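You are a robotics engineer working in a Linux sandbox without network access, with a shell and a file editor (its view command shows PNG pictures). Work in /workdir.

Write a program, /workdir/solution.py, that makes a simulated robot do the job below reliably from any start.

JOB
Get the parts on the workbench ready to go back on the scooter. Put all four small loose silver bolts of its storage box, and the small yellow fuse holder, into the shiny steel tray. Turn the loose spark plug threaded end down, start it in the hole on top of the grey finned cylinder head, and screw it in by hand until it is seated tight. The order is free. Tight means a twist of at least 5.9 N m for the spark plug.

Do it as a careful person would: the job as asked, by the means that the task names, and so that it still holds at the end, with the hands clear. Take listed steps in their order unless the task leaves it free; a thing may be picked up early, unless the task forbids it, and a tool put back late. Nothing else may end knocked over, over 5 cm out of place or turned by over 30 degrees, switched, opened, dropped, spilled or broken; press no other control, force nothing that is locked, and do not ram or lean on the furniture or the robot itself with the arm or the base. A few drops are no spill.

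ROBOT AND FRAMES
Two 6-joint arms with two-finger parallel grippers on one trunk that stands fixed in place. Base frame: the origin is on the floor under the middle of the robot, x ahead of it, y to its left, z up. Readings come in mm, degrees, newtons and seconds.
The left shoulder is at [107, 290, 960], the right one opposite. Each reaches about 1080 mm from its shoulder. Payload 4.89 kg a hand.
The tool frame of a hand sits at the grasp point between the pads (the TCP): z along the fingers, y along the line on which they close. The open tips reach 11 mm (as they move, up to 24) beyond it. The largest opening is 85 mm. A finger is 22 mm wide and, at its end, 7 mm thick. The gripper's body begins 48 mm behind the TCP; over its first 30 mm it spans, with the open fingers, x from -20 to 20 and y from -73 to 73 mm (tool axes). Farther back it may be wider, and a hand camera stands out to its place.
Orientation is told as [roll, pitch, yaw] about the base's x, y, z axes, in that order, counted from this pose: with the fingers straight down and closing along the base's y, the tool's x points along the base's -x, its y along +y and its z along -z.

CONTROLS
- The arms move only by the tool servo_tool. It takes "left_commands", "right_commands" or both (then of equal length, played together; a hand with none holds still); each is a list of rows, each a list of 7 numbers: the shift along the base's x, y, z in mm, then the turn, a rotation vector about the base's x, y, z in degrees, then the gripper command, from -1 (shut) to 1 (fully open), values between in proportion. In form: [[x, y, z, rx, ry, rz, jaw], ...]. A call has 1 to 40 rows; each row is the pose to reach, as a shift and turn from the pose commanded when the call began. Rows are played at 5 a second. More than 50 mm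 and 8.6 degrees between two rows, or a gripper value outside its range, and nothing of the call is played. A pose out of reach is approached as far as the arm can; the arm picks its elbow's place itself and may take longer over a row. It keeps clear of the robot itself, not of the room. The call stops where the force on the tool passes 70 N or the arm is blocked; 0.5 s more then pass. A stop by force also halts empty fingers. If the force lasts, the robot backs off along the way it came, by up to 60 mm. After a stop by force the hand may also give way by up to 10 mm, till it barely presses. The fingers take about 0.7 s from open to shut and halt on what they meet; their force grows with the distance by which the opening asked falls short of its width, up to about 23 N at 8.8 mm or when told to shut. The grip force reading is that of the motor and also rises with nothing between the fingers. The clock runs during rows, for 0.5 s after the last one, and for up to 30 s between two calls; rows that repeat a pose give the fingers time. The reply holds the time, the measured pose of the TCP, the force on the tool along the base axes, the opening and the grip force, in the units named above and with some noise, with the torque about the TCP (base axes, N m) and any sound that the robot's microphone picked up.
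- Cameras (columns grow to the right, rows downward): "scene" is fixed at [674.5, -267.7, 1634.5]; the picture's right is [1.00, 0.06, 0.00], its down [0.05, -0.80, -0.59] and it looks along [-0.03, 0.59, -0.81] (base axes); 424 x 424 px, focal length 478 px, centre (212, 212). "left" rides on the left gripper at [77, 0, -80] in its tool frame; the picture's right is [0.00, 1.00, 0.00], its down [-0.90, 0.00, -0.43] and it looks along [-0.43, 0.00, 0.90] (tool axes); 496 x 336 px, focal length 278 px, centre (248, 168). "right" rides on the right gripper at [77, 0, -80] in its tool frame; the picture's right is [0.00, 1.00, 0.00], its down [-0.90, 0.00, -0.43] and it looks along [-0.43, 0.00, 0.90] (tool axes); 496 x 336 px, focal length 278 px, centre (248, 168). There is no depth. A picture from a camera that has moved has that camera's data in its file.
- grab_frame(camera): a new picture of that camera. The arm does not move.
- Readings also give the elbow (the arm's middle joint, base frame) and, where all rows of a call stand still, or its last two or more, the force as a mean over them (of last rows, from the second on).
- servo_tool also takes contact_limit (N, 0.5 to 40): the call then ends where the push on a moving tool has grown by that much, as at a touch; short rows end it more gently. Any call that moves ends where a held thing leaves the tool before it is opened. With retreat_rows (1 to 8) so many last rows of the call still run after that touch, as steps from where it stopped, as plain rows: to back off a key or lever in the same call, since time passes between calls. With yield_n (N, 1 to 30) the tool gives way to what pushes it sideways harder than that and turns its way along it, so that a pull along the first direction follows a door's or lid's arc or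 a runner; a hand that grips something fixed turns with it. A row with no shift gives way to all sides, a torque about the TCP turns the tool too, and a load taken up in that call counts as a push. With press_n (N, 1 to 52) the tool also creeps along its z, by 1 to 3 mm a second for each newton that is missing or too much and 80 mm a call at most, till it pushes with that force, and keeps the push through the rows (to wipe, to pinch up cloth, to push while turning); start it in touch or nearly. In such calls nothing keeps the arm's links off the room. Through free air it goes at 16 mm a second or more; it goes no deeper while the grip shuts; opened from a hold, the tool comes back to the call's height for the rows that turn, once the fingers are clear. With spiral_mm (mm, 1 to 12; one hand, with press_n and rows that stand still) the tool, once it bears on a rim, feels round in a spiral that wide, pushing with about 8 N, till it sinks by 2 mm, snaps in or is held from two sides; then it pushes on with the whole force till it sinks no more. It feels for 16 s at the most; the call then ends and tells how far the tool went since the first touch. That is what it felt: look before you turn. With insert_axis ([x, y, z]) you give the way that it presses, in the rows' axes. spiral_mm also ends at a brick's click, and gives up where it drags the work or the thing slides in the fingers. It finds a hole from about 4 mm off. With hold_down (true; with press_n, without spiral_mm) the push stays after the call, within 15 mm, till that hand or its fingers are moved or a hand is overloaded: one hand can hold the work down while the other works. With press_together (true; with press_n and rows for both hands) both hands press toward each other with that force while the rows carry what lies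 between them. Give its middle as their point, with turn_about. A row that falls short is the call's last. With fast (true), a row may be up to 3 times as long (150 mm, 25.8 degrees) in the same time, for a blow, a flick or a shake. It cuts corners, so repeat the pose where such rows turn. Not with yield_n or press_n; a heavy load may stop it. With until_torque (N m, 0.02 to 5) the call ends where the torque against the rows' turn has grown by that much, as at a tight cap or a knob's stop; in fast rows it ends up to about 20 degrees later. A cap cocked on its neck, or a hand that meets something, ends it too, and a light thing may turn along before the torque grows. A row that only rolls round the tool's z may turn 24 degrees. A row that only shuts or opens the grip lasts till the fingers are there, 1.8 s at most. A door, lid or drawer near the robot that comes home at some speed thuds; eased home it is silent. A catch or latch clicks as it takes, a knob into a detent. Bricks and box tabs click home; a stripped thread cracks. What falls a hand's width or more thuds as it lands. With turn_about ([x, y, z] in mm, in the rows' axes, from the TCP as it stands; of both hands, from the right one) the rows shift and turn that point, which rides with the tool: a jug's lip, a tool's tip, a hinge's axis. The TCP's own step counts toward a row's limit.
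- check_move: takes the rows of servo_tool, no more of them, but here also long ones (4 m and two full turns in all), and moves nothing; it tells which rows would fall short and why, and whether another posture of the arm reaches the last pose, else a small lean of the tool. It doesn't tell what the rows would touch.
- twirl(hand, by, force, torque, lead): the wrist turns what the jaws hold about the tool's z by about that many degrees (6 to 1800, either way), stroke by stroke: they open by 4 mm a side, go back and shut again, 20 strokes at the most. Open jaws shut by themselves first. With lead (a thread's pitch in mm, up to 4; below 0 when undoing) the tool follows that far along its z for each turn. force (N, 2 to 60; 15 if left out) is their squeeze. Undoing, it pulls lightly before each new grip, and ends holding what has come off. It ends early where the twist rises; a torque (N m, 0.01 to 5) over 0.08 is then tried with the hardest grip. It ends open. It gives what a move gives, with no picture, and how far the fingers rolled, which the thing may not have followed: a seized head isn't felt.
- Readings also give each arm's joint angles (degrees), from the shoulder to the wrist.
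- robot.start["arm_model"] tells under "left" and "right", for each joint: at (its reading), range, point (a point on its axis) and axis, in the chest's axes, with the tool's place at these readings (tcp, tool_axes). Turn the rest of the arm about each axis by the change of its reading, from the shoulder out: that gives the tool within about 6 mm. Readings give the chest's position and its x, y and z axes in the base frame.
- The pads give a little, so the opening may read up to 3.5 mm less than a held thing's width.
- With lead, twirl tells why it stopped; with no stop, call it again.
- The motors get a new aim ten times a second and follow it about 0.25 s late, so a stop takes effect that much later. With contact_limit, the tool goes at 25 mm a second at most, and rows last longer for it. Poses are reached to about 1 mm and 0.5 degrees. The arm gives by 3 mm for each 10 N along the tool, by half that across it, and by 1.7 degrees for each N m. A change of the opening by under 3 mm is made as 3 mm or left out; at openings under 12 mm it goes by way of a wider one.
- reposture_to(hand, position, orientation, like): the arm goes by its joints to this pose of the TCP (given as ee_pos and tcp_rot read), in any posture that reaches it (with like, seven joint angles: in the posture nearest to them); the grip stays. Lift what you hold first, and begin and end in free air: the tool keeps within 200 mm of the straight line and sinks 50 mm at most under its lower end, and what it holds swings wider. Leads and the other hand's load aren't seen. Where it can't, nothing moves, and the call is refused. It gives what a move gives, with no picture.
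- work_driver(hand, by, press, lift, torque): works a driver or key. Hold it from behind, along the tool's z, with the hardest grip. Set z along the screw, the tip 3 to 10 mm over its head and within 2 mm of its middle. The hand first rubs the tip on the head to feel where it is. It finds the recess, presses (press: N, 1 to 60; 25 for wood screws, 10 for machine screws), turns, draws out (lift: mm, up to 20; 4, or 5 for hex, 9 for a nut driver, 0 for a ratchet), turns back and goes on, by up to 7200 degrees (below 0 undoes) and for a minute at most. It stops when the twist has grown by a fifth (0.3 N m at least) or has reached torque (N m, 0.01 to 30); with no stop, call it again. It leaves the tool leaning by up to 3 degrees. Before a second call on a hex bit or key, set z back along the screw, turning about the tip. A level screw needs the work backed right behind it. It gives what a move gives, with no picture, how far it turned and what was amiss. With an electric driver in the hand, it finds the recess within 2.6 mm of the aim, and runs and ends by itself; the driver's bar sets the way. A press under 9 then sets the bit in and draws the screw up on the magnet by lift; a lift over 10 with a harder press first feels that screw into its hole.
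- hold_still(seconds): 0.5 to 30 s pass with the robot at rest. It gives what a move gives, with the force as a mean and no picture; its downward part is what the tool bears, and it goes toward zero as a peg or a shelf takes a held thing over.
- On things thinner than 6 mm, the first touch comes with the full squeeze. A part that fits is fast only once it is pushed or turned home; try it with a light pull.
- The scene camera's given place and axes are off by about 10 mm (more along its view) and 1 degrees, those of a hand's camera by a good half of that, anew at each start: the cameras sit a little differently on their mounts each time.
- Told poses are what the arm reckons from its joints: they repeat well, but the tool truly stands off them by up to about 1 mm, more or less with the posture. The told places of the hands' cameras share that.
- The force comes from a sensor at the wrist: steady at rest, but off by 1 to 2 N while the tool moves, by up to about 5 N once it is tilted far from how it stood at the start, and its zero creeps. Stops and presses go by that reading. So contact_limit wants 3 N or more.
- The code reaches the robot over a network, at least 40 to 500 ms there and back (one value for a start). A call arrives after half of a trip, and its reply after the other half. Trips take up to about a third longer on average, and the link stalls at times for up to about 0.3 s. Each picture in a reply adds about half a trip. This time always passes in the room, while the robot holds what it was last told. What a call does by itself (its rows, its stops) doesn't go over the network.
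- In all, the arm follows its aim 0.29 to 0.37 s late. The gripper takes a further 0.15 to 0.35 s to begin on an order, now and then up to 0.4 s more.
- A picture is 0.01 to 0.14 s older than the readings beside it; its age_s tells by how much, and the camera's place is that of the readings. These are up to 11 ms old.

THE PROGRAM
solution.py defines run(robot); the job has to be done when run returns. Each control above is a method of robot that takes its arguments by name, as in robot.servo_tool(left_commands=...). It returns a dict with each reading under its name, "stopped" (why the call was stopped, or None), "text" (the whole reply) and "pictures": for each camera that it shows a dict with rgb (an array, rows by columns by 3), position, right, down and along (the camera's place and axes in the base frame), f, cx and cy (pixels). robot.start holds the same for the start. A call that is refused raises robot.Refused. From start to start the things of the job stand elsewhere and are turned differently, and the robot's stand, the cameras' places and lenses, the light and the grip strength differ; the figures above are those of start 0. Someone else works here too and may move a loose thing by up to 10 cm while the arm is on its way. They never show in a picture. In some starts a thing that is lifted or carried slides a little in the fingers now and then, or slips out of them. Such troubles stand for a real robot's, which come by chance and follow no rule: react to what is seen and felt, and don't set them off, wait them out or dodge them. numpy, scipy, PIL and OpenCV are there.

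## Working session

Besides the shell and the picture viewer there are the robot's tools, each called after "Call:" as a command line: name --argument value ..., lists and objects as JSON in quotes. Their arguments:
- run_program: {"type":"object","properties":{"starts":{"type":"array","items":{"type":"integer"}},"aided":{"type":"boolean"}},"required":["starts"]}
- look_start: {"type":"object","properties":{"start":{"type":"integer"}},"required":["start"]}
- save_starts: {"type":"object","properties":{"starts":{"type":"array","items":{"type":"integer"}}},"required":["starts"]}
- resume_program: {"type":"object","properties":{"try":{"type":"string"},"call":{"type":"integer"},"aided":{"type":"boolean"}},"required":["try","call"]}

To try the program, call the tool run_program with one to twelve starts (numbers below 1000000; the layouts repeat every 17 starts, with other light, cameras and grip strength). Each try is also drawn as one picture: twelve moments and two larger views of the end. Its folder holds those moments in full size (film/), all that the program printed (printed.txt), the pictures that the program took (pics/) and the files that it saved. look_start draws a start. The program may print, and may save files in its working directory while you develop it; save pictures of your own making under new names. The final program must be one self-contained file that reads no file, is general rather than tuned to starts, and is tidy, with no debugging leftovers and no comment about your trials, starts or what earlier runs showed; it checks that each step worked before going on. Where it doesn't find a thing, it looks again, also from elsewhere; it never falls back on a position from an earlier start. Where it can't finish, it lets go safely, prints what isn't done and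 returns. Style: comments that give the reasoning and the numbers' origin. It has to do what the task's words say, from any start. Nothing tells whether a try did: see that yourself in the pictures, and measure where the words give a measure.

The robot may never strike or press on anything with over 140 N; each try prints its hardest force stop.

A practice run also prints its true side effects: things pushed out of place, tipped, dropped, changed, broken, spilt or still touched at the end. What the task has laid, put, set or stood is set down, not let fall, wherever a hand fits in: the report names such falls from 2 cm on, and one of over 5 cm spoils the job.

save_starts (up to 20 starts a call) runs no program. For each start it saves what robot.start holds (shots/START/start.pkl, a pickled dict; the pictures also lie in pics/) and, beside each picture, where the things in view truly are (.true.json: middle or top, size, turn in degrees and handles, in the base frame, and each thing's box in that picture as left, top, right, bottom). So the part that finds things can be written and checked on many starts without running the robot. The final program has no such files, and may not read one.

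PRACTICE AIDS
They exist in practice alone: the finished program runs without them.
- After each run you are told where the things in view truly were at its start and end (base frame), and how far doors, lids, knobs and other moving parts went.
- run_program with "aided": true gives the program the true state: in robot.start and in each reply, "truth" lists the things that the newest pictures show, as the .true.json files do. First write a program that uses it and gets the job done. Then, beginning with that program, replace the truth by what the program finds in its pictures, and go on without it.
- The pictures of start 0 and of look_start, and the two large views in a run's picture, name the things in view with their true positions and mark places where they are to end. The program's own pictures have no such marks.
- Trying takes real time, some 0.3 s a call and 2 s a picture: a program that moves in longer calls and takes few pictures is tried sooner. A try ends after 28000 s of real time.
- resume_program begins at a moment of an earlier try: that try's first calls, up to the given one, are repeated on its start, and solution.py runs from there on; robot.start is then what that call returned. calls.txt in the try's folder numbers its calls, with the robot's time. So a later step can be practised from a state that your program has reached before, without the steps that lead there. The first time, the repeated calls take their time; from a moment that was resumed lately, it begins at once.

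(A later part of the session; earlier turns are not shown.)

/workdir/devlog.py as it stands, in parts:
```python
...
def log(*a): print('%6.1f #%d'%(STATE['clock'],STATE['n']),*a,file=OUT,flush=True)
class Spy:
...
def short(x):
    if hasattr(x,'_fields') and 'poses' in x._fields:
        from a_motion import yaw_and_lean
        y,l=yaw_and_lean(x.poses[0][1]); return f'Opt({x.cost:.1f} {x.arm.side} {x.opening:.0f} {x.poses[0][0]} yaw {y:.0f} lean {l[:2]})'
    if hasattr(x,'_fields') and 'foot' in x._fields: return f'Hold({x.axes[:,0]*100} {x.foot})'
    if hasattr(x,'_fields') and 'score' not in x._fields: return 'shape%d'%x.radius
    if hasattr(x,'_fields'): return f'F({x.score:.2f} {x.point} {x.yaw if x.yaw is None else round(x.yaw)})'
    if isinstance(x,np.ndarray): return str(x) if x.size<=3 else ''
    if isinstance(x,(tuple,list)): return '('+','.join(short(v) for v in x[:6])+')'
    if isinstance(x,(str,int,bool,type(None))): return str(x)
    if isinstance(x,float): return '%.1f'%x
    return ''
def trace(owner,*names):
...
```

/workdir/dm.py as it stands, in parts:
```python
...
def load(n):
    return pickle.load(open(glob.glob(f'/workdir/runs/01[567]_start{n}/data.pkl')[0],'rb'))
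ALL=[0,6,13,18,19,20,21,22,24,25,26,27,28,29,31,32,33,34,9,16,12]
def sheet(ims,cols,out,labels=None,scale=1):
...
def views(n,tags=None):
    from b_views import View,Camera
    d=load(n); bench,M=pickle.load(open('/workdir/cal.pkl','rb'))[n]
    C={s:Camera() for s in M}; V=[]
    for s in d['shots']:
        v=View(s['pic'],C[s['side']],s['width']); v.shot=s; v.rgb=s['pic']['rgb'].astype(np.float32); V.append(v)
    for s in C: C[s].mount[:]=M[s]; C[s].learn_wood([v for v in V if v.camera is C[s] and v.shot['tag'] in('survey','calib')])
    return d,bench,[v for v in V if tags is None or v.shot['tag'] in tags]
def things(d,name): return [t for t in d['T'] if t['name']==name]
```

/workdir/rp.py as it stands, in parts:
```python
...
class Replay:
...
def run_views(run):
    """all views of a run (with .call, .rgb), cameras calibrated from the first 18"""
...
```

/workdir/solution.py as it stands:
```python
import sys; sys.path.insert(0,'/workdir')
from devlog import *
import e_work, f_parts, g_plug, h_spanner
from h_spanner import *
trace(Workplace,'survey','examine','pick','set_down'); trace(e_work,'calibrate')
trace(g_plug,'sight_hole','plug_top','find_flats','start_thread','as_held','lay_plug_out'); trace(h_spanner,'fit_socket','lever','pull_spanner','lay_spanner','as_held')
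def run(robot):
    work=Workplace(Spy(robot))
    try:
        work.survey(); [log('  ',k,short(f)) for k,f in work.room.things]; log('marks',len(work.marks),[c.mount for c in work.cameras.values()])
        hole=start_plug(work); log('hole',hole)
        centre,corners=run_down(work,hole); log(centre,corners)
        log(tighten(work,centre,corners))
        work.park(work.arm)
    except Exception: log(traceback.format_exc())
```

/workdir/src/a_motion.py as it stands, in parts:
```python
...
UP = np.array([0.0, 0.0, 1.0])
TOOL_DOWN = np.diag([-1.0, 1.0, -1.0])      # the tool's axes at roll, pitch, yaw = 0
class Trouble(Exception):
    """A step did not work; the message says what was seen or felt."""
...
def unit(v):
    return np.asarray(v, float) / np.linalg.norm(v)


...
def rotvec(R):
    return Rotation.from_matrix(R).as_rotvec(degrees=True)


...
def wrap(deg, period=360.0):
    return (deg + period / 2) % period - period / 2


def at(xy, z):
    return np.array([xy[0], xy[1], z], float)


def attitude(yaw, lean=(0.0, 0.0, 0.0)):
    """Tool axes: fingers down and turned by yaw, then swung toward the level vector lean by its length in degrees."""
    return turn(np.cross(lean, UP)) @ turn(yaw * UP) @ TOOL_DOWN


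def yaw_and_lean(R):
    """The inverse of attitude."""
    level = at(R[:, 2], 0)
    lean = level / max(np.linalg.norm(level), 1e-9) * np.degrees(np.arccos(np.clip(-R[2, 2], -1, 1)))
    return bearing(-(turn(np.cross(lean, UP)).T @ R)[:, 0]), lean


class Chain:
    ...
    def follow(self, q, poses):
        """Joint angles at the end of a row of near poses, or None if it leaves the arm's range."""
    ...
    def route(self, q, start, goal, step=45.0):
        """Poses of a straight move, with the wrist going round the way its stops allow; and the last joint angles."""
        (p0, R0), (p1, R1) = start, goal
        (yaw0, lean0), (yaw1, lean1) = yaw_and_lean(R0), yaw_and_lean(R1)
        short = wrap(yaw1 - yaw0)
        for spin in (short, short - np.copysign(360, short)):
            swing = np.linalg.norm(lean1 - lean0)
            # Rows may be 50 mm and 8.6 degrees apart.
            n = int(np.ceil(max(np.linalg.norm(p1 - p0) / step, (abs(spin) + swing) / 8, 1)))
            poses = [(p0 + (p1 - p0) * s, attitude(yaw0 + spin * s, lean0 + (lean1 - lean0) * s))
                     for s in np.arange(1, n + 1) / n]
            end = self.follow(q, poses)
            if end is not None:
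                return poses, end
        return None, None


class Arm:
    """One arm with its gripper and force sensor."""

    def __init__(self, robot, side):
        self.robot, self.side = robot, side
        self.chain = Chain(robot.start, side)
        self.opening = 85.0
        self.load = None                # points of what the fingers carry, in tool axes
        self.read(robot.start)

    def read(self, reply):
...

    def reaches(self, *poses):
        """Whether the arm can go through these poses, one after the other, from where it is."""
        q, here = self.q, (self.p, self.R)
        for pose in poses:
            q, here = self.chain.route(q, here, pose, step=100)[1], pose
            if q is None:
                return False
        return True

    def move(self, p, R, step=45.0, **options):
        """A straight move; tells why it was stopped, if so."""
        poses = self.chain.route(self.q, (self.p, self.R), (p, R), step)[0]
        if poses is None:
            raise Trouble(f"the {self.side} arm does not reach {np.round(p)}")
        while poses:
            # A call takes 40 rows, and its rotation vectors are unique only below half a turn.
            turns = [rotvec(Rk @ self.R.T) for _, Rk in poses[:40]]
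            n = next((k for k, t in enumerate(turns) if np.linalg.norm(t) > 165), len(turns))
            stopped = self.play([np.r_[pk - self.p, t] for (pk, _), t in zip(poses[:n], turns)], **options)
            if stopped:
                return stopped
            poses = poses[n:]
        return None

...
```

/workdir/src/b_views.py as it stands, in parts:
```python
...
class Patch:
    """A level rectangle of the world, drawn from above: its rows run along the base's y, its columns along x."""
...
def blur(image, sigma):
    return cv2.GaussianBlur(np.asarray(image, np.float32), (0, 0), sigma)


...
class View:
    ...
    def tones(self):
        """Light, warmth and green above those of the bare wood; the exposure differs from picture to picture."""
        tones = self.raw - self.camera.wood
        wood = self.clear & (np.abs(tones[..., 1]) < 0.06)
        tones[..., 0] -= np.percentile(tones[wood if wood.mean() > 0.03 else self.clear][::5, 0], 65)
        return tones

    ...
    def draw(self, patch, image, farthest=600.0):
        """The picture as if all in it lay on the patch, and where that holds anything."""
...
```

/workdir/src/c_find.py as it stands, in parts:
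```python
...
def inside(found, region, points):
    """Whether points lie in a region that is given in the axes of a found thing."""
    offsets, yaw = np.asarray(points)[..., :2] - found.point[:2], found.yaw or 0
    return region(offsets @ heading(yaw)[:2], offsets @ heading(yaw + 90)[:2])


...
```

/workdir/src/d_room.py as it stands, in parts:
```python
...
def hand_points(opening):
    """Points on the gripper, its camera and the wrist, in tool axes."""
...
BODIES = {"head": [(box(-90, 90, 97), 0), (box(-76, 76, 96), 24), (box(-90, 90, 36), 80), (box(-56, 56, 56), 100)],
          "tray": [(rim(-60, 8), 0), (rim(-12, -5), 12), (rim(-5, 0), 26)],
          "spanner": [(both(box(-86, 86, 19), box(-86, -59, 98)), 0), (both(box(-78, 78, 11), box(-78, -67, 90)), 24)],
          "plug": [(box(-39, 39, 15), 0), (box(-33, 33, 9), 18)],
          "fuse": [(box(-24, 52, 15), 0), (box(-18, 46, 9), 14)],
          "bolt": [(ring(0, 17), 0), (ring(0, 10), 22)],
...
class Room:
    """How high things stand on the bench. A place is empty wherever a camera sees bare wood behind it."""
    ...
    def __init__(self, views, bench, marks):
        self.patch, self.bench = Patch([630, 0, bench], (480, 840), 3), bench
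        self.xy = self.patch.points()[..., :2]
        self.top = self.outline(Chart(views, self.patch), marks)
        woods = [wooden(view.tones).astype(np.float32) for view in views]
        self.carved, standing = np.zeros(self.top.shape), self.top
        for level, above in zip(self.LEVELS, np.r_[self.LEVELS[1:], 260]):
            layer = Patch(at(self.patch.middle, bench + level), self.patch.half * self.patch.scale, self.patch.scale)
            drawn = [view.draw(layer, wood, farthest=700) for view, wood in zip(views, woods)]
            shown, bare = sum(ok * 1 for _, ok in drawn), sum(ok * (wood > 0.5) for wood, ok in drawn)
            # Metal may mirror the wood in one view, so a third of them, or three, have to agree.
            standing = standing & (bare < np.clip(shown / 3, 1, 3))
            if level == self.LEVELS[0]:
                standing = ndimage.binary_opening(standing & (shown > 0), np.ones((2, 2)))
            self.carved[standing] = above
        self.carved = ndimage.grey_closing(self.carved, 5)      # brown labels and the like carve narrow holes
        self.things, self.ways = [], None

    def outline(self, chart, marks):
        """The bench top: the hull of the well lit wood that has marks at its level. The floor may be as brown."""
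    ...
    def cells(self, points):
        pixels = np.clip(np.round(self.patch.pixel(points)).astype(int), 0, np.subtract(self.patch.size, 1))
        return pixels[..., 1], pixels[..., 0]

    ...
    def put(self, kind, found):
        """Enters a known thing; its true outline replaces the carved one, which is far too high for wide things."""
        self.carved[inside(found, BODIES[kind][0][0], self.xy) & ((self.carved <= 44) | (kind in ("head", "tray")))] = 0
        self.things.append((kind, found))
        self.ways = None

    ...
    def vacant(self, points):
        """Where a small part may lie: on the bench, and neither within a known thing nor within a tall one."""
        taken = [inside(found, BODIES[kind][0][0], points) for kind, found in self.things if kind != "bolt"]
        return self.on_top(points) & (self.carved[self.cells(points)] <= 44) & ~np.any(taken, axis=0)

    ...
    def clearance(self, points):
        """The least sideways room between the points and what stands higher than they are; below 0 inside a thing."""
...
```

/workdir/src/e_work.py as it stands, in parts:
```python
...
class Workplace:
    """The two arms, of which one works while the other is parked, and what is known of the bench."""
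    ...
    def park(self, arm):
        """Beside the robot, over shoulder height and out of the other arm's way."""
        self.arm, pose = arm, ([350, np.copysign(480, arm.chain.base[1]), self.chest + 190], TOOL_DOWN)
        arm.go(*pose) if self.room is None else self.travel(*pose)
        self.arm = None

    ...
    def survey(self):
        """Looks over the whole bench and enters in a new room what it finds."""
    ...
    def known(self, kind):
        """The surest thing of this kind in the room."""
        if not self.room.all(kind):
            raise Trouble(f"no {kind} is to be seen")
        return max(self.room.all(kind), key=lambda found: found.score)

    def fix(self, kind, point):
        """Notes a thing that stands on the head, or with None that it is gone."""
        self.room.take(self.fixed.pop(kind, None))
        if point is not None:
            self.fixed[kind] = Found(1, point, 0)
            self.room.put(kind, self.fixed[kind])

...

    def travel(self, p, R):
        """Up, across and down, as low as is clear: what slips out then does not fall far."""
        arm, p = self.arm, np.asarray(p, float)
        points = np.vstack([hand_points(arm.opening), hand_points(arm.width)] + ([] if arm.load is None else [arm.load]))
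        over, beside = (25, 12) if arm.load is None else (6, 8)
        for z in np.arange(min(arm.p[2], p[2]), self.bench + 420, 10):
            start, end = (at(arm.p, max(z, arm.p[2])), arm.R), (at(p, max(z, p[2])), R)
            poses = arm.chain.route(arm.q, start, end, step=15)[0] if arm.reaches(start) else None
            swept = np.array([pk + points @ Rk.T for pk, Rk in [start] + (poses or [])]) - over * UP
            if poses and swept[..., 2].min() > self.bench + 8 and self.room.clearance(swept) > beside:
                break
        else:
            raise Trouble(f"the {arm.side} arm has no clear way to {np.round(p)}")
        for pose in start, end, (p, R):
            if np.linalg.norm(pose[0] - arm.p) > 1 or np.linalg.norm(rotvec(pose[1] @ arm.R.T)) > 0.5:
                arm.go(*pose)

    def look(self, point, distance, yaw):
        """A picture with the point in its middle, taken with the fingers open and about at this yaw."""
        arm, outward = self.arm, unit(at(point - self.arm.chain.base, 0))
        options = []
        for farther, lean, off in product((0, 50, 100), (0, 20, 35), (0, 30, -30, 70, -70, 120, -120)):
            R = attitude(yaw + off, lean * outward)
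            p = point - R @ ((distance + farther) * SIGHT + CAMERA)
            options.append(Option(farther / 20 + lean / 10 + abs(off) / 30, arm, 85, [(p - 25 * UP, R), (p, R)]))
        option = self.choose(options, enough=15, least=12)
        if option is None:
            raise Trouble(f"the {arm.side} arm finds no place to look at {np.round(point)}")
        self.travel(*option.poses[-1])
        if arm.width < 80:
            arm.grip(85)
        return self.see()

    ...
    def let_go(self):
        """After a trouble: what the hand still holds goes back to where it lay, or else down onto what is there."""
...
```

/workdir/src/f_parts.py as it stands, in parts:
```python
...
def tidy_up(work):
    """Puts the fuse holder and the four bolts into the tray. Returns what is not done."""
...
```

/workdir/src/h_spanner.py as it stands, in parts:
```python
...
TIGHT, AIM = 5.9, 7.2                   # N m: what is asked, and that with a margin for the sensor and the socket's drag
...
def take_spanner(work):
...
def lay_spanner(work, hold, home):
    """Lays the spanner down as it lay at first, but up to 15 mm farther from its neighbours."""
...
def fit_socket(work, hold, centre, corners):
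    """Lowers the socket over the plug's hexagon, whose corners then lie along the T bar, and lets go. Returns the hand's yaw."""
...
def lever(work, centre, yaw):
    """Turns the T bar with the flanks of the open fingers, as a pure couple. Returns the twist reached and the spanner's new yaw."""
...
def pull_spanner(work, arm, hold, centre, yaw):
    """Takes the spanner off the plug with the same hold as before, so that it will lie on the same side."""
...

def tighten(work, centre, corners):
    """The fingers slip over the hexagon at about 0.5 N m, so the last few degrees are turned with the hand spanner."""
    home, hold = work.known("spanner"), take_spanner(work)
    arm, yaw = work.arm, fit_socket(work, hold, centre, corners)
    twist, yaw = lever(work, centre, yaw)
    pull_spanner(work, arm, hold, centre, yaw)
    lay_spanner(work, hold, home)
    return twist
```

View /workdir/v/h_026_start0.png

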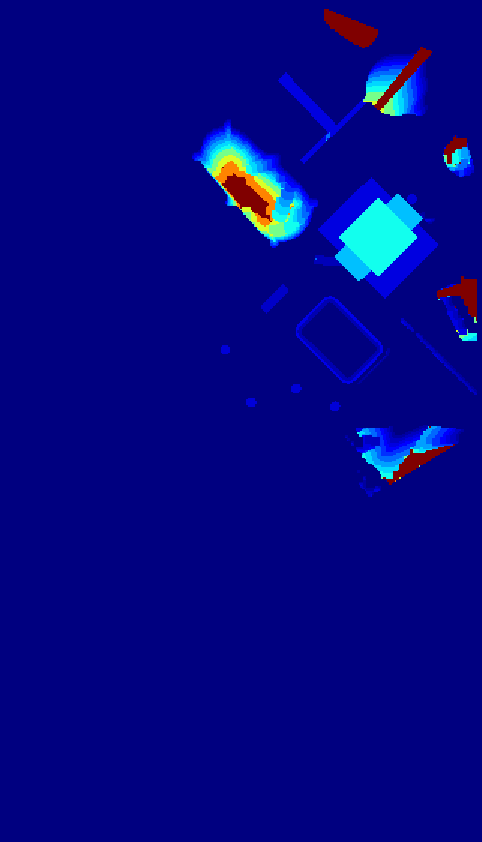

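View /workdir/v/h_026_start13.png

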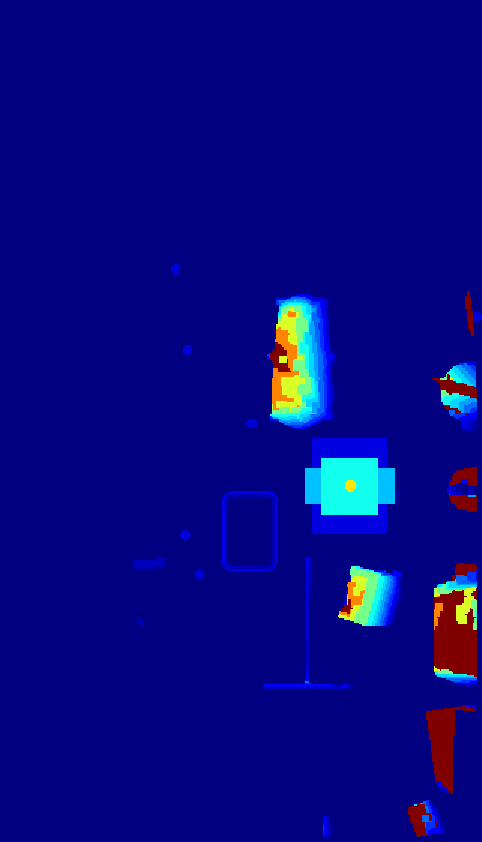

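View /workdir/start0/pics/000_scene.png

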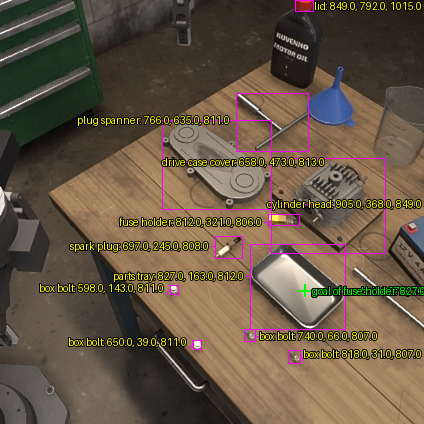

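```bash
cd /workdir; cat t_r.py; python - <<'E'
from dm import *
seen=set()
for n in ALL:
    if n%17 in seen: continue
    seen.add(n%17); d=load(n)
    print(n,n%17,len(d['shots']),{t['name'] for t in d['T']}-{'box bolt','spark plug','fuse holder','parts tray','cylinder head','plug spanner'})
d=load(13)
for t in d['T']: print(t)
print([s['tag'] for s in d['shots']])
E
```

```text
from dm import *; from d_room import *
import time
ims=[]
for n in (0,24,27,16,6,18):
    d,bench,V=views(n,('survey','calib')); t=time.time()
    R=Room(V,Patch([630,70,bench],(480,650),3)); print(time.time()-t)
    im=cv2.applyColorMap((np.sqrt(R.height/260)*255).astype(np.uint8),cv2.COLORMAP_JET)[...,::-1].copy(); im[~R.top]=0
    ims.append(im[::-1])
sheet(ims,3,'v/a.png',scale=1.6)
0 0 36 {'measuring jug', 'motor oil bottle', 'funnel', 'lid', 'right bench drawer', 'air box lid', 'drive case cover', 'air filter box', 'scooter battery', '8 mm T-wrench', 'left bench drawer'}
6 6 36 {'measuring jug', '10 mm T-wrench', 'motor oil bottle', 'funnel', 'lid', 'scouring pad', 'new air filter', 'air box lid', 'carburettor cleaner can', 'drive case cover', 'air filter box', 'scooter battery', '8 mm T-wrench', 'left bench drawer', 'wire brush', 'cross screwdriver'}
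13 13 36 {'measuring jug', 'motor oil bottle', 'funnel', 'air box lid', 'drive case cover', 'air filter box', 'scooter battery', '8 mm T-wrench', 'left bench drawer'}
18 1 36 {'measuring jug', 'motor oil bottle', 'funnel', 'new air filter', 'air box lid', 'carburettor cleaner can', 'drive case cover', 'air filter box', 'scooter battery', '8 mm T-wrench', 'left bench drawer', 'scouring pad'}
19 2 36 {'measuring jug', 'motor oil bottle', 'funnel', 'new air filter', 'air box lid', 'drive case cover', 'air filter box', 'scooter battery', '8 mm T-wrench', 'left bench drawer'}
20 3 36 {'measuring jug', 'motor oil bottle', 'funnel', 'air box lid', 'drive case cover', 'air filter box', 'scooter battery', '8 mm T-wrench', 'left bench drawer'}
21 4 36 {'measuring jug', 'motor oil bottle', 'funnel', 'new air filter', 'air box lid', 'drive case cover', 'air filter box', 'scooter battery', '8 mm T-wrench', 'left bench drawer'}
22 5 36 {'measuring jug', '10 mm T-wrench', 'motor oil bottle', 'funnel', 'right bench drawer', 'new air filter', 'air box lid', 'carburettor cleaner can', 'drive case cover', 'air filter box', 'scooter battery', '8 mm T-wrench', 'left bench drawer', 'scouring pad'}
24 7 36 {'measuring jug', 'motor oil bottle', 'funnel', 'new air filter', 'air box lid', 'drive case cover', 'air filter box', 'scooter battery', '8 mm T-wrench', 'left bench drawer', 'scouring pad'}
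25 8 36 {'measuring jug', 'motor oil bottle', 'funnel', 'new air filter', 'air box lid', 'drive case cover', 'air filter box', 'scooter battery', '8 mm T-wrench', 'left bench drawer'}
26 9 36 {'measuring jug', '10 mm T-wrench', 'motor oil bottle', 'funnel', 'scouring pad', 'new air filter', 'air box lid', 'carburettor cleaner can', 'drive case cover', 'air filter box', 'scooter battery', '8 mm T-wrench', 'left bench drawer', 'wire brush', 'cross screwdriver'}
27 10 36 {'measuring jug', 'motor oil bottle', 'funnel', 'air box lid', 'drive case cover', 'air filter box', 'scooter battery', '8 mm T-wrench'}
28 11 36 {'measuring jug', 'motor oil bottle', 'funnel', 'new air filter', 'air box lid', 'drive case cover', 'air filter box', 'scooter battery', '8 mm T-wrench', 'left bench drawer'}
29 12 36 {'measuring jug', 'motor oil bottle', 'funnel', 'drive case cover', 'air filter box', 'scooter battery', '8 mm T-wrench', 'left bench drawer'}
31 14 36 {'measuring jug', '10 mm T-wrench', 'motor oil bottle', 'funnel', 'scouring pad', 'new air filter', 'air box lid', 'carburettor cleaner can', 'drive case cover', 'air filter box', 'scooter battery', '8 mm T-wrench', 'left bench drawer', 'wire brush', 'cross screwdriver'}
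32 15 36 {'measuring jug', '10 mm T-wrench', 'motor oil bottle', 'funnel', 'lid', 'scouring pad', 'new air filter', 'air box lid', 'carburettor cleaner can', 'drive case cover', 'air filter box', 'scooter battery', '8 mm T-wrench', 'left bench drawer', 'wire brush', 'cross screwdriver'}
33 16 36 {'measuring jug', 'motor oil bottle', 'funnel', 'new air filter', 'air box lid', 'drive case cover', 'air filter box', 'scooter battery', '8 mm T-wrench', 'left bench drawer'}
{'name': 'box bolt', 'centre': [550.0, -307.0, 807.0], 'size': [14.0, 14.0, 22.0], 'yaw': -93.0, 'tilt': 90, 'foot_top_z': [800.0, 814.0]}
{'name': 'parts tray', 'centre': [650.0, -220.0, 812.0], 'size': [160.0, 110.0, 25.0], 'yaw': -90.0, 'tilt': 0, 'foot_top_z': [800.0, 825.0]}
{'name': 'box bolt', 'centre': [520.0, -227.0, 807.0], 'size': [14.0, 14.0, 22.0], 'yaw': -96.0, 'tilt': 90, 'foot_top_z': [800.0, 814.0]}
{'name': 'box bolt', 'centre': [652.0, -5.0, 811.0], 'size': [14.0, 14.0, 22.0], 'yaw': -148.0, 'tilt': 0, 'foot_top_z': [800.0, 821.0]}
{'name': 'box bolt', 'centre': [523.0, 142.0, 811.0], 'size': [14.0, 14.0, 22.0], 'yaw': 111.0, 'tilt': 0, 'foot_top_z': [800.0, 821.0]}
{'name': 'fuse holder', 'centre': [451.0, -286.0, 806.0], 'size': [64.0, 18.0, 12.0], 'yaw': -2.0, 'tilt': 0, 'foot_top_z': [800.0, 812.0]}
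{'name': 'cylinder head', 'centre': [850.0, -130.0, 849.0], 'size': [190.0, 176.0, 98.0], 'yaw': -90.0, 'tilt': 0, 'foot_top_z': [800.0, 898.0]}
{'name': 'spark plug', 'centre': [616.0, -70.0, 808.0], 'size': [18.0, 16.0, 66.0], 'yaw': -90.0, 'tilt': 90, 'foot_top_z': [800.0, 816.0]}
{'name': 'drive case cover', 'centre': [750.0, 119.0, 813.0], 'size': [272.0, 140.0, 27.0], 'yaw': -90.0, 'tilt': 0, 'foot_top_z': [800.0, 827.0]}
{'name': '8 mm T-wrench', 'centre': [765.0, -402.0, 806.0], 'size': [180.0, 14.0, 265.0], 'yaw': 0.0, 'tilt': 91, 'foot_top_z': [798.0, 815.0]}
{'name': 'left bench drawer', 'centre': [589.0, -145.0, 670.0], 'handles': [[407.0, -145.0, 690.0]], 'moves': 'slides', 'axis': [-1.0, 0.0, 0.0], 'now': 0.0, 'shut_open': [0.0, 340.0]}
{'name': 'scooter battery', 'centre': [870.0, -350.0, 850.0], 'size': [71.0, 114.0, 101.0], 'yaw': -15.0, 'tilt': 0, 'foot_top_z': [800.0, 901.0]}
{'name': 'measuring jug', 'centre': [1090.0, -150.0, 872.0], 'size': [173.0, 120.0, 145.0], 'yaw': -90.0, 'tilt': 0, 'foot_top_z': [800.0, 945.0], 'handles': [[1090.0, -230.0, 880.0]]}
{'name': 'plug spanner', 'centre': [940.0, 157.0, 811.0], 'size': [180.0, 22.0, 155.0], 'yaw': 0.0, 'tilt': 94, 'foot_top_z': [794.0, 827.0]}
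{'name': 'air box lid', 'centre': [1080.0, -420.0, 871.0], 'size': [196.0, 136.0, 41.0], 'yaw': -90.0, 'tilt': 0, 'foot_top_z': [850.0, 891.0]}
{'name': 'box bolt', 'centre': [526.0, -217.0, 807.0], 'size': [14.0, 14.0, 22.0], 'yaw': 8.0, 'tilt': 92, 'foot_top_z': [798.0, 816.0]}
{'name': 'box bolt', 'centre': [565.0, -148.0, 806.0], 'size': [14.0, 14.0, 22.0], 'yaw': -173.0, 'tilt': 73, 'foot_top_z': [794.0, 817.0]}
{'name': 'funnel', 'centre': [1090.0, 50.0, 862.0], 'size': [135.0, 115.0, 125.0], 'yaw': -90.0, 'tilt': 0, 'foot_top_z': [800.0, 925.0]}
{'name': 'air filter box', 'centre': [1080.0, -400.0, 825.0], 'size': [230.0, 130.0, 50.0], 'yaw': -90.0, 'tilt': 0, 'foot_top_z': [800.0, 850.0]}
{'name': 'motor oil bottle', 'centre': [1110.0, 210.0, 911.0], 'size': [117.0, 58.0, 223.0], 'yaw': -80.0, 'tilt': 0, 'foot_top_z': [800.0, 1023.0]}
['survey', 'survey', 'survey', 'survey', 'survey', 'calib', 'calib', 'calib', 'calib', 'survey', 'survey', 'survey', 'survey', 'survey', 'calib', 'calib', 'calib', 'calib', 'box bolt', 'box bolt', 'parts tray', 'parts tray', 'box bolt', 'box bolt', 'box bolt', 'box bolt', 'fuse holder', 'fuse holder', 'cylinder head', 'cylinder head', 'spark plug', 'spark plug', 'box bolt', 'box bolt', 'plug spanner', 'plug spanner']
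```

```bash
cd /workdir; cat > t_s.py <<'E'
from rp import *
from d_room import *
import time
def stereo(room,V,levels,win=7):
    out=[]
    for level in levels:
        layer = Patch(at(room.patch.middle, room.bench + level), room.patch.half * room.patch.scale, room.patch.scale)
        s=ss=n=0
        for v in V:
            l,ok=v.draw(layer,blur(v.tones[...,0],1.0),farthest=620)
            d=(l-blur(l*ok,2)/(blur(ok,2)+1e-3))*ok
            s=s+d; ss=ss+d*d; n=n+ok
        w=(room.carved>level)*1.0
        out.append(blur((s*s-ss)*w,win)/(blur(ss*np.maximum(n-1,0)*w,win)+1e-4))
    return np.array(out)
ims=[]
sets=[run_views('026_start0')[:3],run_views('026_start13')[:3]]
for V,b,m in sets:
    V=V[:20]; R=Room(V,b,m); t=time.time()
    levels=np.arange(8,130,6); A=stereo(R,V,levels); print(time.time()-t)
    best=levels[A.argmax(0)]; top=A.max(0); tall=R.carved>24
    cm=lambda x:cv2.applyColorMap(np.clip(x,0,255).astype(np.uint8),cv2.COLORMAP_JET)[::-1,:,::-1][:,100:]
    ims+= [cm(R.carved),cm(best*tall*2),cm(top*tall*255)]
sheet(ims,6,'v/a.png',scale=1.3)
E
python t_s.py
```

```text
2.063096046447754
1.7599503993988037
```

View /workdir/v/a.png

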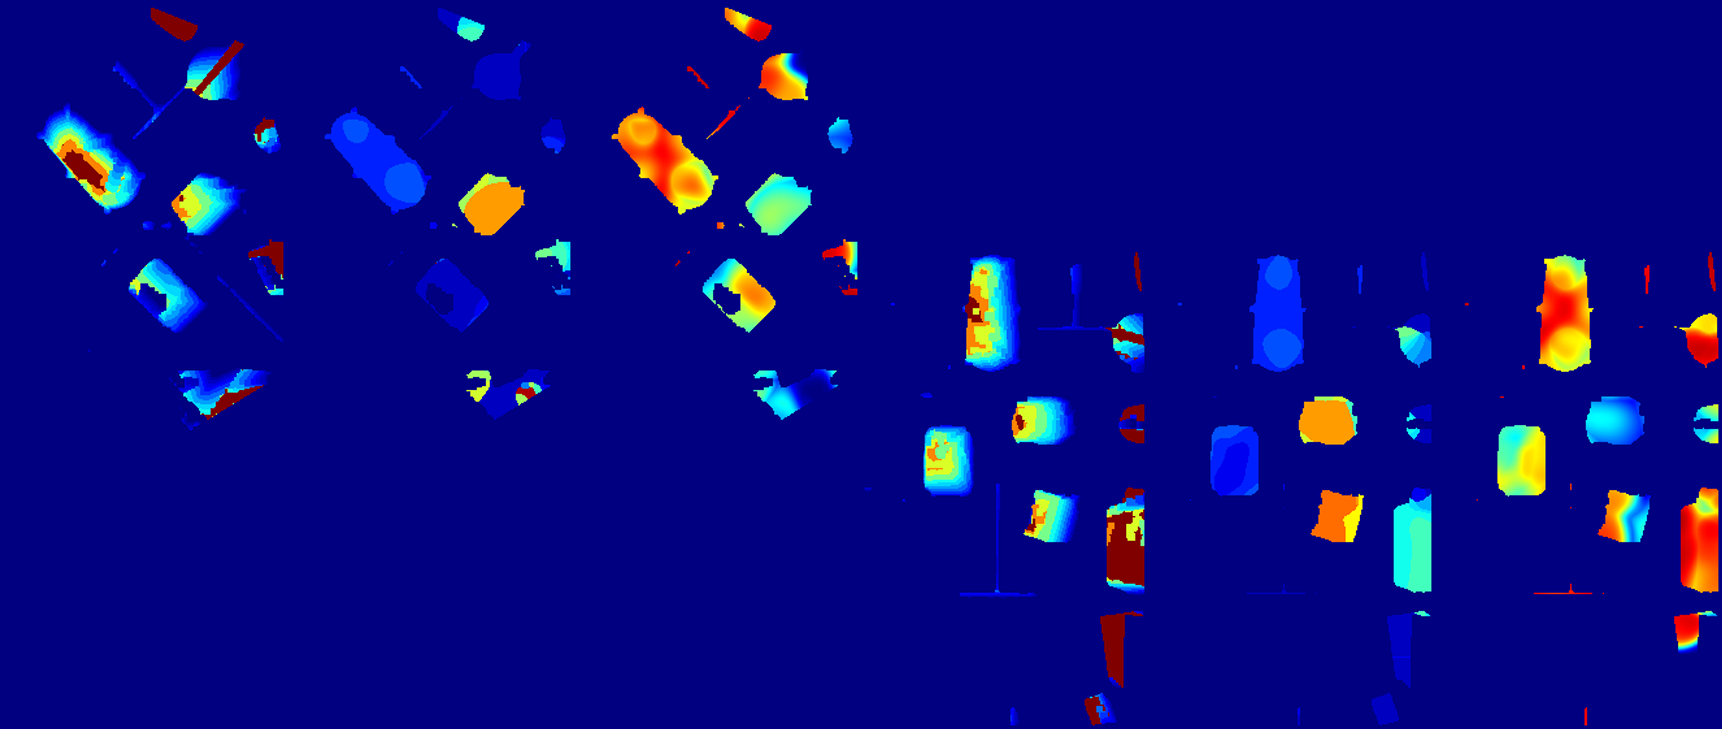

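```bash
cd /workdir; cat > t_s.py <<'E'
from rp import *
from d_room import *
import time
def stereo(room,V,levels,win=7):
    out=[]
    for level in levels:
        layer = Patch(at(room.patch.middle, room.bench + level), room.patch.half * room.patch.scale, room.patch.scale)
        s=ss=n=0
        w=ndimage.binary_erosion(room.carved>level,iterations=4)
        for v in V:
            l,ok=v.draw(layer,v.detail,farthest=620)
            d=l*ok
            s=s+d; ss=ss+d*d; n=n+ok
        w=w*(n>=3)
        out.append(blur((s*s-ss)*w,win)/(blur(ss*np.maximum(n-1,0)*w,win)+0.004))
    return np.array(out)
ims=[]
def sets():
    yield run_views('026_start0')[:3]
    yield run_views('026_start13')[:3]
    for n in (6,18,22,27,29,31,32,20):
        d,bench,V=views(n,('survey','calib'))
        pts=np.array([t['centre'] for t in d['T'] if t['name']=='box bolt'])+[25,0,0]
        yield V,bench,pts
for V,b,m in sets():
    V=V[:20]; R=Room(V,b,m); t=time.time()
    for v in V: v.detail=blur(v.tones[...,0],1)-blur(v.tones[...,0],4)
    levels=np.arange(8,40,6); A=stereo(R,V,levels); print(time.time()-t)
    best=levels[A.argmax(0)]; top=A.max(0); tall=R.carved>24
    cm=lambda x:cv2.applyColorMap(np.clip(x,0,255).astype(np.uint8),cv2.COLORMAP_JET)[::-1,:,::-1][:,100:]
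    ims+= [cm(R.carved),cm(top*tall*255)]
sheet(ims,10,'v/a.png',scale=0.85)
E
python t_s.py
```

```text
0.39359521865844727
0.47534728050231934
0.42722654342651367
0.37111449241638184
0.36404895782470703
0.3657362461090088
0.3499164581298828
0.355588436126709
0.3462193012237549
0.34638333320617676
```

View /workdir/v/a.png

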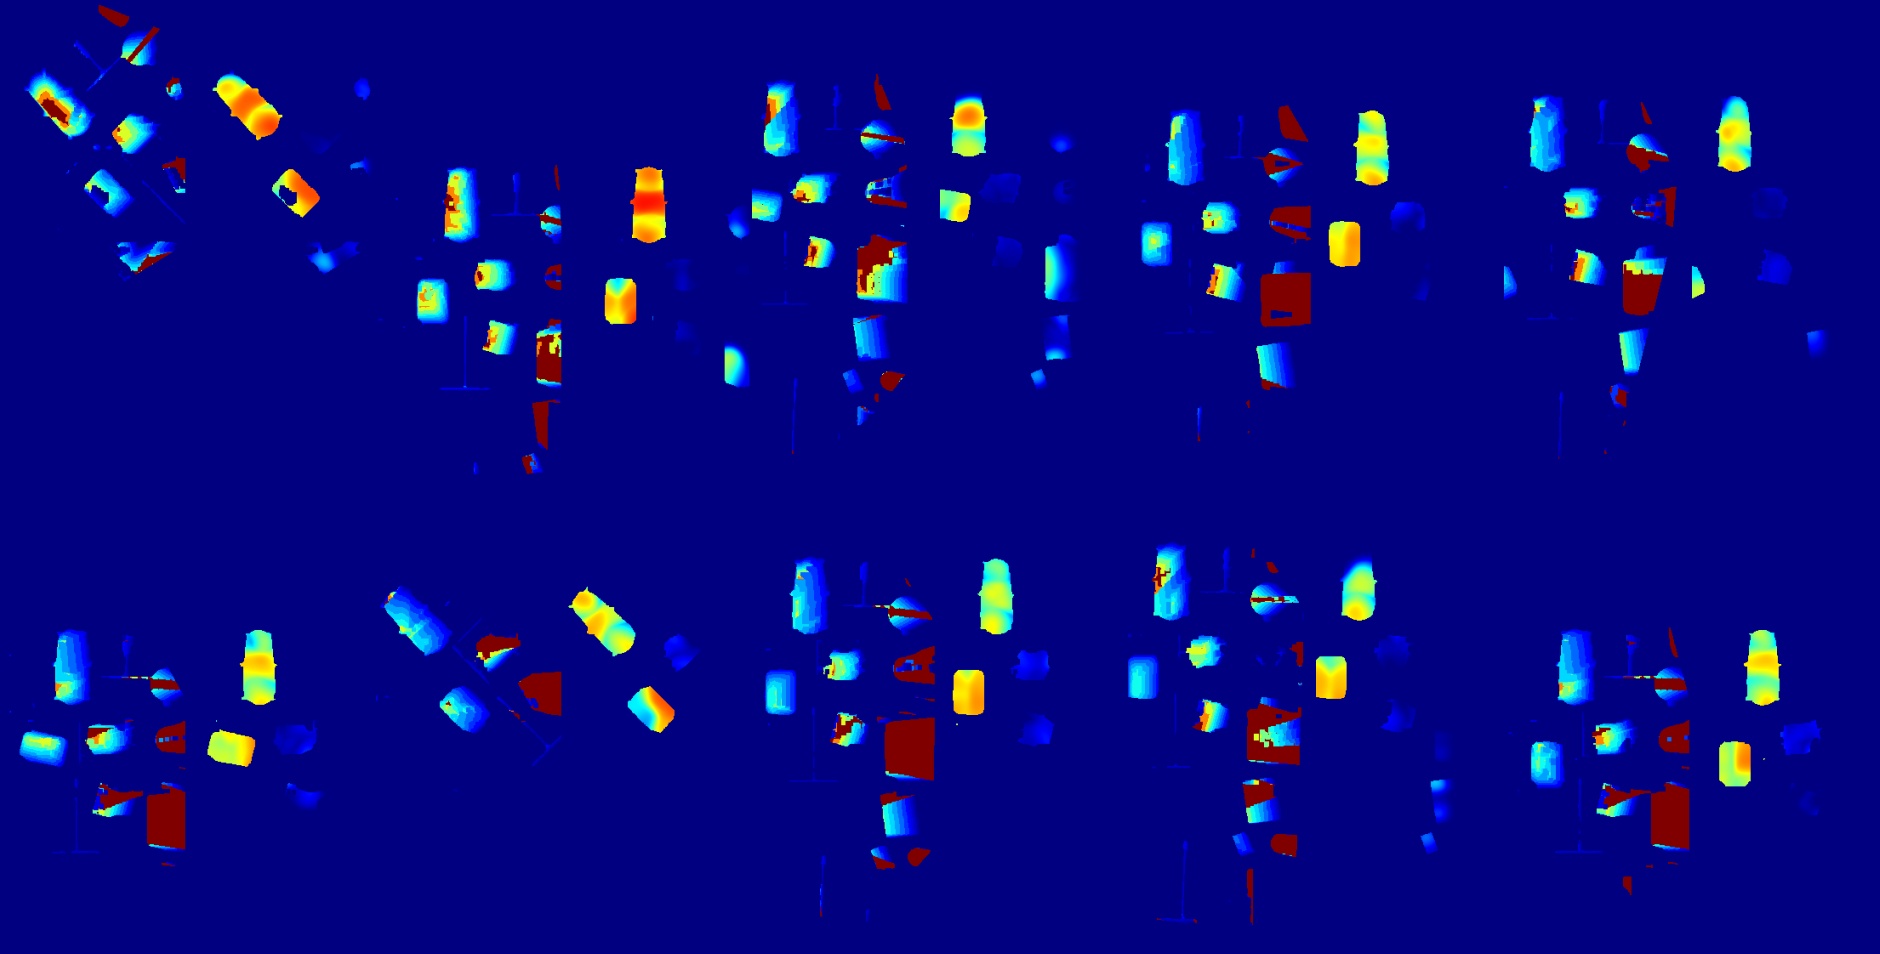

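```bash
cd /workdir; python - <<'E'
import re
p='src/d_room.py'; s=open(p).read()
s=s.replace('''            layer = Patch(at(self.patch.middle, bench + level), self.patch.half * self.patch.scale, self.patch.scale)
            drawn = [view.draw(layer, wood, farthest=700) for view, wood in zip(views, woods)]''','''            drawn = [view.draw(self.layer(level), wood, farthest=700) for view, wood in zip(views, woods)]''')
s=s.replace('''        self.things, self.ways = [], None

    def outline(''','''        self.bulky = self.carved > 44
        self.carved[self.flat(views) & (self.carved > 32)] = 32
        self.things, self.ways = [], None

    def layer(self, level):
        return Patch(at(self.patch.middle, self.bench + level), self.patch.half * self.patch.scale, self.patch.scale)

    def flat(self, views):
        """Where the views show one pattern on a level under 30 mm. A wide, low thing hides much wood and so seems tall."""
        patterns, agreement = [blur(view.tones[..., 0], 1) - blur(view.tones[..., 0], 4) for view in views], 0
        for level in 14, 20, 26:
            drawn, shown = map(np.array, zip(*[view.draw(self.layer(level), pattern) for view, pattern in zip(views, patterns)]))
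            others = shown.sum(axis=0) - 1
            total, power = (drawn * shown).sum(axis=0), (drawn ** 2 * shown).sum(axis=0)
            # The outline is left out, and plain surfaces count for little: the foot of a tall thing would agree too.
            weight = ndimage.binary_erosion(self.carved > level, iterations=4) & (others > 1)
            agreement = np.maximum(agreement, blur((total ** 2 - power) * weight, 7) / (blur(power * others * weight, 7) + 0.004))
        return agreement > 0.36

    def outline(''')
s=s.replace('''        """Enters a known thing; its true outline replaces the carved one, which is far too high for wide things."""
        self.carved[inside(found, BODIES[kind][0][0], self.xy) & ((self.carved <= 44) | (kind in ("head", "tray")))] = 0
''','''        """Enters a known thing; its true outline replaces the carved one."""
        own = inside(found, BODIES[kind][0][0], self.xy) & (~self.bulky | (kind in ("head", "tray")))
        self.carved[own], self.bulky[own] = 0, False
''')
s=s.replace('''neither within a known thing nor within a tall one."""''','''neither within a known thing nor within a bulky one."""''')
s=s.replace("(self.carved[self.cells(points)] <= 44) & ~np.any","~self.bulky[self.cells(points)] & ~np.any")
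open(p,'w').write(s)

p='src/e_work.py'; s=open(p).read()
a=s.index('    def travel(self'); b=s.index('    def look(self')
s=s[:a]+'''    def travel(self, p, R):
        """Up, across and down, as low as is clear: what slips out then does not fall far."""
        arm, goal = self.arm, (np.asarray(p, float), R)
        points = np.vstack([hand_points(arm.opening), hand_points(arm.width)] + ([] if arm.load is None else [arm.load]))
        over, beside = (25, 12) if arm.load is None else (6, 8)
        q = arm.chain.route(arm.q, (arm.p, arm.R), goal, step=100)[1]
        ends = [] if q is None else [(pose, arm.chain.ceiling(qk, *pose)) for qk, pose in ((arm.q, (arm.p, arm.R)), (q, goal))]
        best, most = None, -6
        for z in np.arange(min(arm.p[2], p[2]), self.bench + 420, 10) if ends else ():
            # Where the arm is too stretched to rise any farther, it draws in by as much as it has yet to rise.
            (up, out), (down, back) = [[(at(pk, np.clip(z, pk[2], top)) + rise * (UP + unit(at(arm.chain.base - pk, 0))), Rk)
                                        for rise in (0, max(z - top, 0))] for (pk, Rk), top in ends]
            poses = arm.path([up, out, back, down, goal], step=15)
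            if poses:
                swept = np.array([pk + points @ Rk.T for leg in poses[1:4] for pk, Rk in leg]) - over * UP
                room = self.room.clearance(swept) if swept[..., 2].min() > self.bench + 8 else -np.inf
                if room > most:
                    best, most = [up, out, back, down, goal], room
                if room > beside:
                    break
        if best is None:
            raise Trouble(f"the {arm.side} arm has no clear way to {np.round(p)}")
        for pose in best:
            if np.linalg.norm(pose[0] - arm.p) > 1 or np.linalg.norm(rotvec(pose[1] @ arm.R.T)) > 0.5:
                arm.go(*pose)

'''+s[b:]
open(p,'w').write(s)

p='src/a_motion.py'; s=open(p).read()
s=s.replace('''        return None, None


class Arm:''','''        return None, None

    def ceiling(self, q, p, R):
        """How high the tool can rise straight up from a pose that it has at the joint angles q."""
        for rise in range(20, 440, 20):
            q = self.follow(q, [(p + rise * UP, R)])
            if q is None:
                break
        return p[2] + max(rise - 30, 0)


class Arm:''')
a=s.index('    def reaches(self'); b=s.index('    def move(self')
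s=s[:a]+'''    def path(self, corners, step=100):
        """The poses of each straight move from where the arm is through the corners, or None if it cannot go there."""
        q, here, legs = self.q, (self.p, self.R), []
        for corner in corners:
            poses, q = self.chain.route(q, here, corner, step)
            if q is None:
                return None
            here, legs = corner, legs + [poses]
        return legs

    def reaches(self, *poses):
        return self.path(poses) is not None

'''+s[b:]
open(p,'w').write(s)
E
cat > t_t.py <<'E'
import sys,time
from rp import *
from h_spanner import *
run=sys.argv[1]
rp=Replay(run)
work=Workplace(rp)
V,b,m,T=run_views(run)
work.bench,work.marks=b,m
work.cameras={a:next(v.camera for v in V if v.side==a.side) for a in work.arms}
work.sweep=lambda:V[:20]
work.park=lambda a:None
work.survey()
last=rp.rec[-1][2]
for r in rp.rec[::-1]:
    if 'left_ee_pos' in r[2]: last=r[2]; break
for a in work.arms: a.read(last)
work.arm=work.arms[0]
def go(p,R,within=0): print('   go',p,yaw_and_lean(R)); work.arm.q=work.arm.chain.route(work.arm.q,(work.arm.p,work.arm.R),(p,R))[1]; work.arm.p,work.arm.R=p,R
work.arm.go=go
t=time.time()
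if run.endswith('t0'): work.travel([904.77,366.46,980.68],attitude(116.4))
else: work.travel([826.39,-132.53,1057.14],attitude(11.3,[72.81,13.25,0]))
print(time.time()-t)
t=time.time();work.travel([350,480,1150],TOOL_DOWN); print(time.time()-t)
E
(python t_t.py 026_start0 > /tmp/a.txt 2>&1 &  python t_t.py 026_start13 > /tmp/b.txt 2>&1; wait); cat /tmp/a.txt /tmp/b.txt
```

```text
   go [904.77 366.46 980.68] (116.4, array([0., 0., 0.]))
0.1591346263885498
   go [ 350.  480. 1150.] (-0.0, array([0., 0., 0.]))
0.04063224792480469
   go [933.5 156.6 885.3] (-87.26167030699312, array([15.57, 20.45,  0.  ]))
   go [ 826.39 -132.53 1057.14] (11.3, array([72.81, 13.25,  0.  ]))
0.2209153175354004
   go [ 350.  480. 1150.] (-0.0, array([0., 0., 0.]))
0.07498693466186523
```

```bash
cd /workdir; python - <<'E'
p='src/h_spanner.py'; s=open(p).read()
a=s.index('def tighten(')
s=s[:a]+'''class Tightening:
    """The fingers slip over the hexagon at about 0.5 N m, so the last few degrees are turned with the hand spanner."""

    def __init__(self, centre, corners):
        self.centre, self.corners = centre, corners
        self.twist = 0.0
        self.home = None                # where the spanner lay at first
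        self.standing = None            # the arm, hold and yaw with which it was left on the plug

    def advance(self, work):
        """Goes on from wherever the spanner is, till the plug is tight and the spanner back in its place."""
        if work.room.all("spanner") or not self.standing:
            spanner, self.standing = work.known("spanner"), None
            self.home = self.home or spanner
            # Half of the 5 cm and 30 degrees by which it may be out of place.
            if self.twist >= TIGHT and np.linalg.norm(spanner.point - self.home.point) < 25 and abs(wrap(spanner.yaw - self.home.yaw)) < 15:
                return
            hold = take_spanner(work)
            if self.twist < TIGHT:
                self.standing = work.arm, hold, fit_socket(work, hold, self.centre, self.corners)
        if self.standing:
            arm, hold, yaw = self.standing
            work.fix("standing spanner", self.centre)
            if self.twist < TIGHT:
                self.twist, yaw = lever(work, self.centre, yaw)
                self.standing, self.corners = (arm, hold, yaw), yaw + 90
            pull_spanner(work, arm, hold, self.centre, yaw)
            self.standing = None
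        lay_spanner(work, hold, self.home)
        if self.twist < TIGHT:
            raise Trouble(f"the twist rose to {self.twist:.1f} N m only")
'''
open(p,'w').write(s)
open('src/i_job.py','w').write('''from h_spanner import *


def persist(work, step, *arguments, tries=5):
    """Does a step. After a trouble the hand lets go, the bench is looked over anew and the step is begun again."""
    for left in reversed(range(tries)):
        try:
            return step(work, *arguments)
        except Trouble as trouble:
            print(f"Trouble: {trouble}")
            work.let_go()
            if not left:
                raise
            work.survey()


def fit_plug(work):
    """Starts the plug, screws it down with the fingers and tightens it. Returns what is not done."""
    undone, last = "the plug is not started in its hole", None
    try:
        hole = persist(work, start_plug)
        undone = "the plug is not screwed down"
        last = Tightening(*persist(work, run_down, hole, tries=2))
        undone = "the plug is not tight"
        persist(work, last.advance)
    except Trouble:
        return ["the spanner is not back in its place" if last and last.twist >= TIGHT else undone]
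    print(f"The plug is tight with {last.twist:.1f} N m.")
    return []


def run(robot):
    work, undone = Workplace(robot), []
    try:
        work.survey()
        # The plug comes first: should it slip out and land in the tray, that is still empty.
        undone += fit_plug(work)
        undone += tidy_up(work)
        if work.arm:
            work.park(work.arm)
    except (Trouble, robot.Refused) as trouble:
        undone.append(f"the rest of the job, as {trouble}")
    print("Not done: " + "; ".join(undone) if undone else "The job is done.")
''')
E
cat > build.py <<'E'
"""python build.py [dev]: joins src/*.py into solution.py (final) or writes the logging driver"""
import glob,re,sys
parts=[open(p).read() for p in sorted(glob.glob('/workdir/src/[a-z]_*.py'))]
body=[re.sub(r'^(from|import) .*\n','',s,flags=re.M).strip('\n') for s in parts]
text=open('/workdir/src/head.txt').read()+'\n'+'\n\n\n'.join(body)+'\n'
open('/workdir/final.py','w').write(text)
if sys.argv[1:]==['dev']: text+=open('/workdir/devtail.txt').read()
open('/workdir/solution.py','w').write(text)
E
cat > src/head.txt <<'E'
"""Puts four bolts and a fuse holder into the steel tray, and screws the spark plug into the cylinder head.

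The hand cameras look over the bench, which gives their own errors, a height map and the things' places. Each thing is
then found again from close by, taken, and put where it belongs; the fingers' width and the wrist's force check each step.
Lengths are in mm, angles in degrees, and places in the base frame unless a comment says otherwise.
"""
from collections import namedtuple
from functools import cached_property, partial
from itertools import product

import cv2
import numpy as np
from scipy import ndimage, optimize
from scipy.spatial.transform import Rotation
E
cat > devtail.txt <<'E'


# ---- dev only
import sys; sys.path.insert(0,'/workdir')
from devlog import Spy,log,trace,short,traceback,truth
class _G:
    def __getattr__(s,k): return globals()[k]
    def __setattr__(s,k,v): globals()[k]=v
trace(Workplace,'examine','pick','set_down','let_go')
trace(_G(),'sight_hole','plug_top','find_flats','start_thread','lay_plug_out','fit_socket','lever','pull_spanner','lay_spanner','stow','tidy_up','run_down')
_survey=Workplace.survey
def _s(w):
    _survey(w); log('survey',w.bench,[(k,short(f)) for k,f in w.room.things])
Workplace.survey=_s
_run,_print=run,print
def print(*a): log('PRINT',*a); _print(*a)
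def run(robot):
    try: _run(Spy(robot))
    except Exception: log(traceback.format_exc()); raise
    log('END')
E
sed -i 's/        from a_motion import yaw_and_lean/        from a_motion import yaw_and_lean/' devlog.py
python build.py dev && python -c "import solution" && rm -f log.txt rec.pkl; wc -l final.py
```

```text
1445 final.py
```

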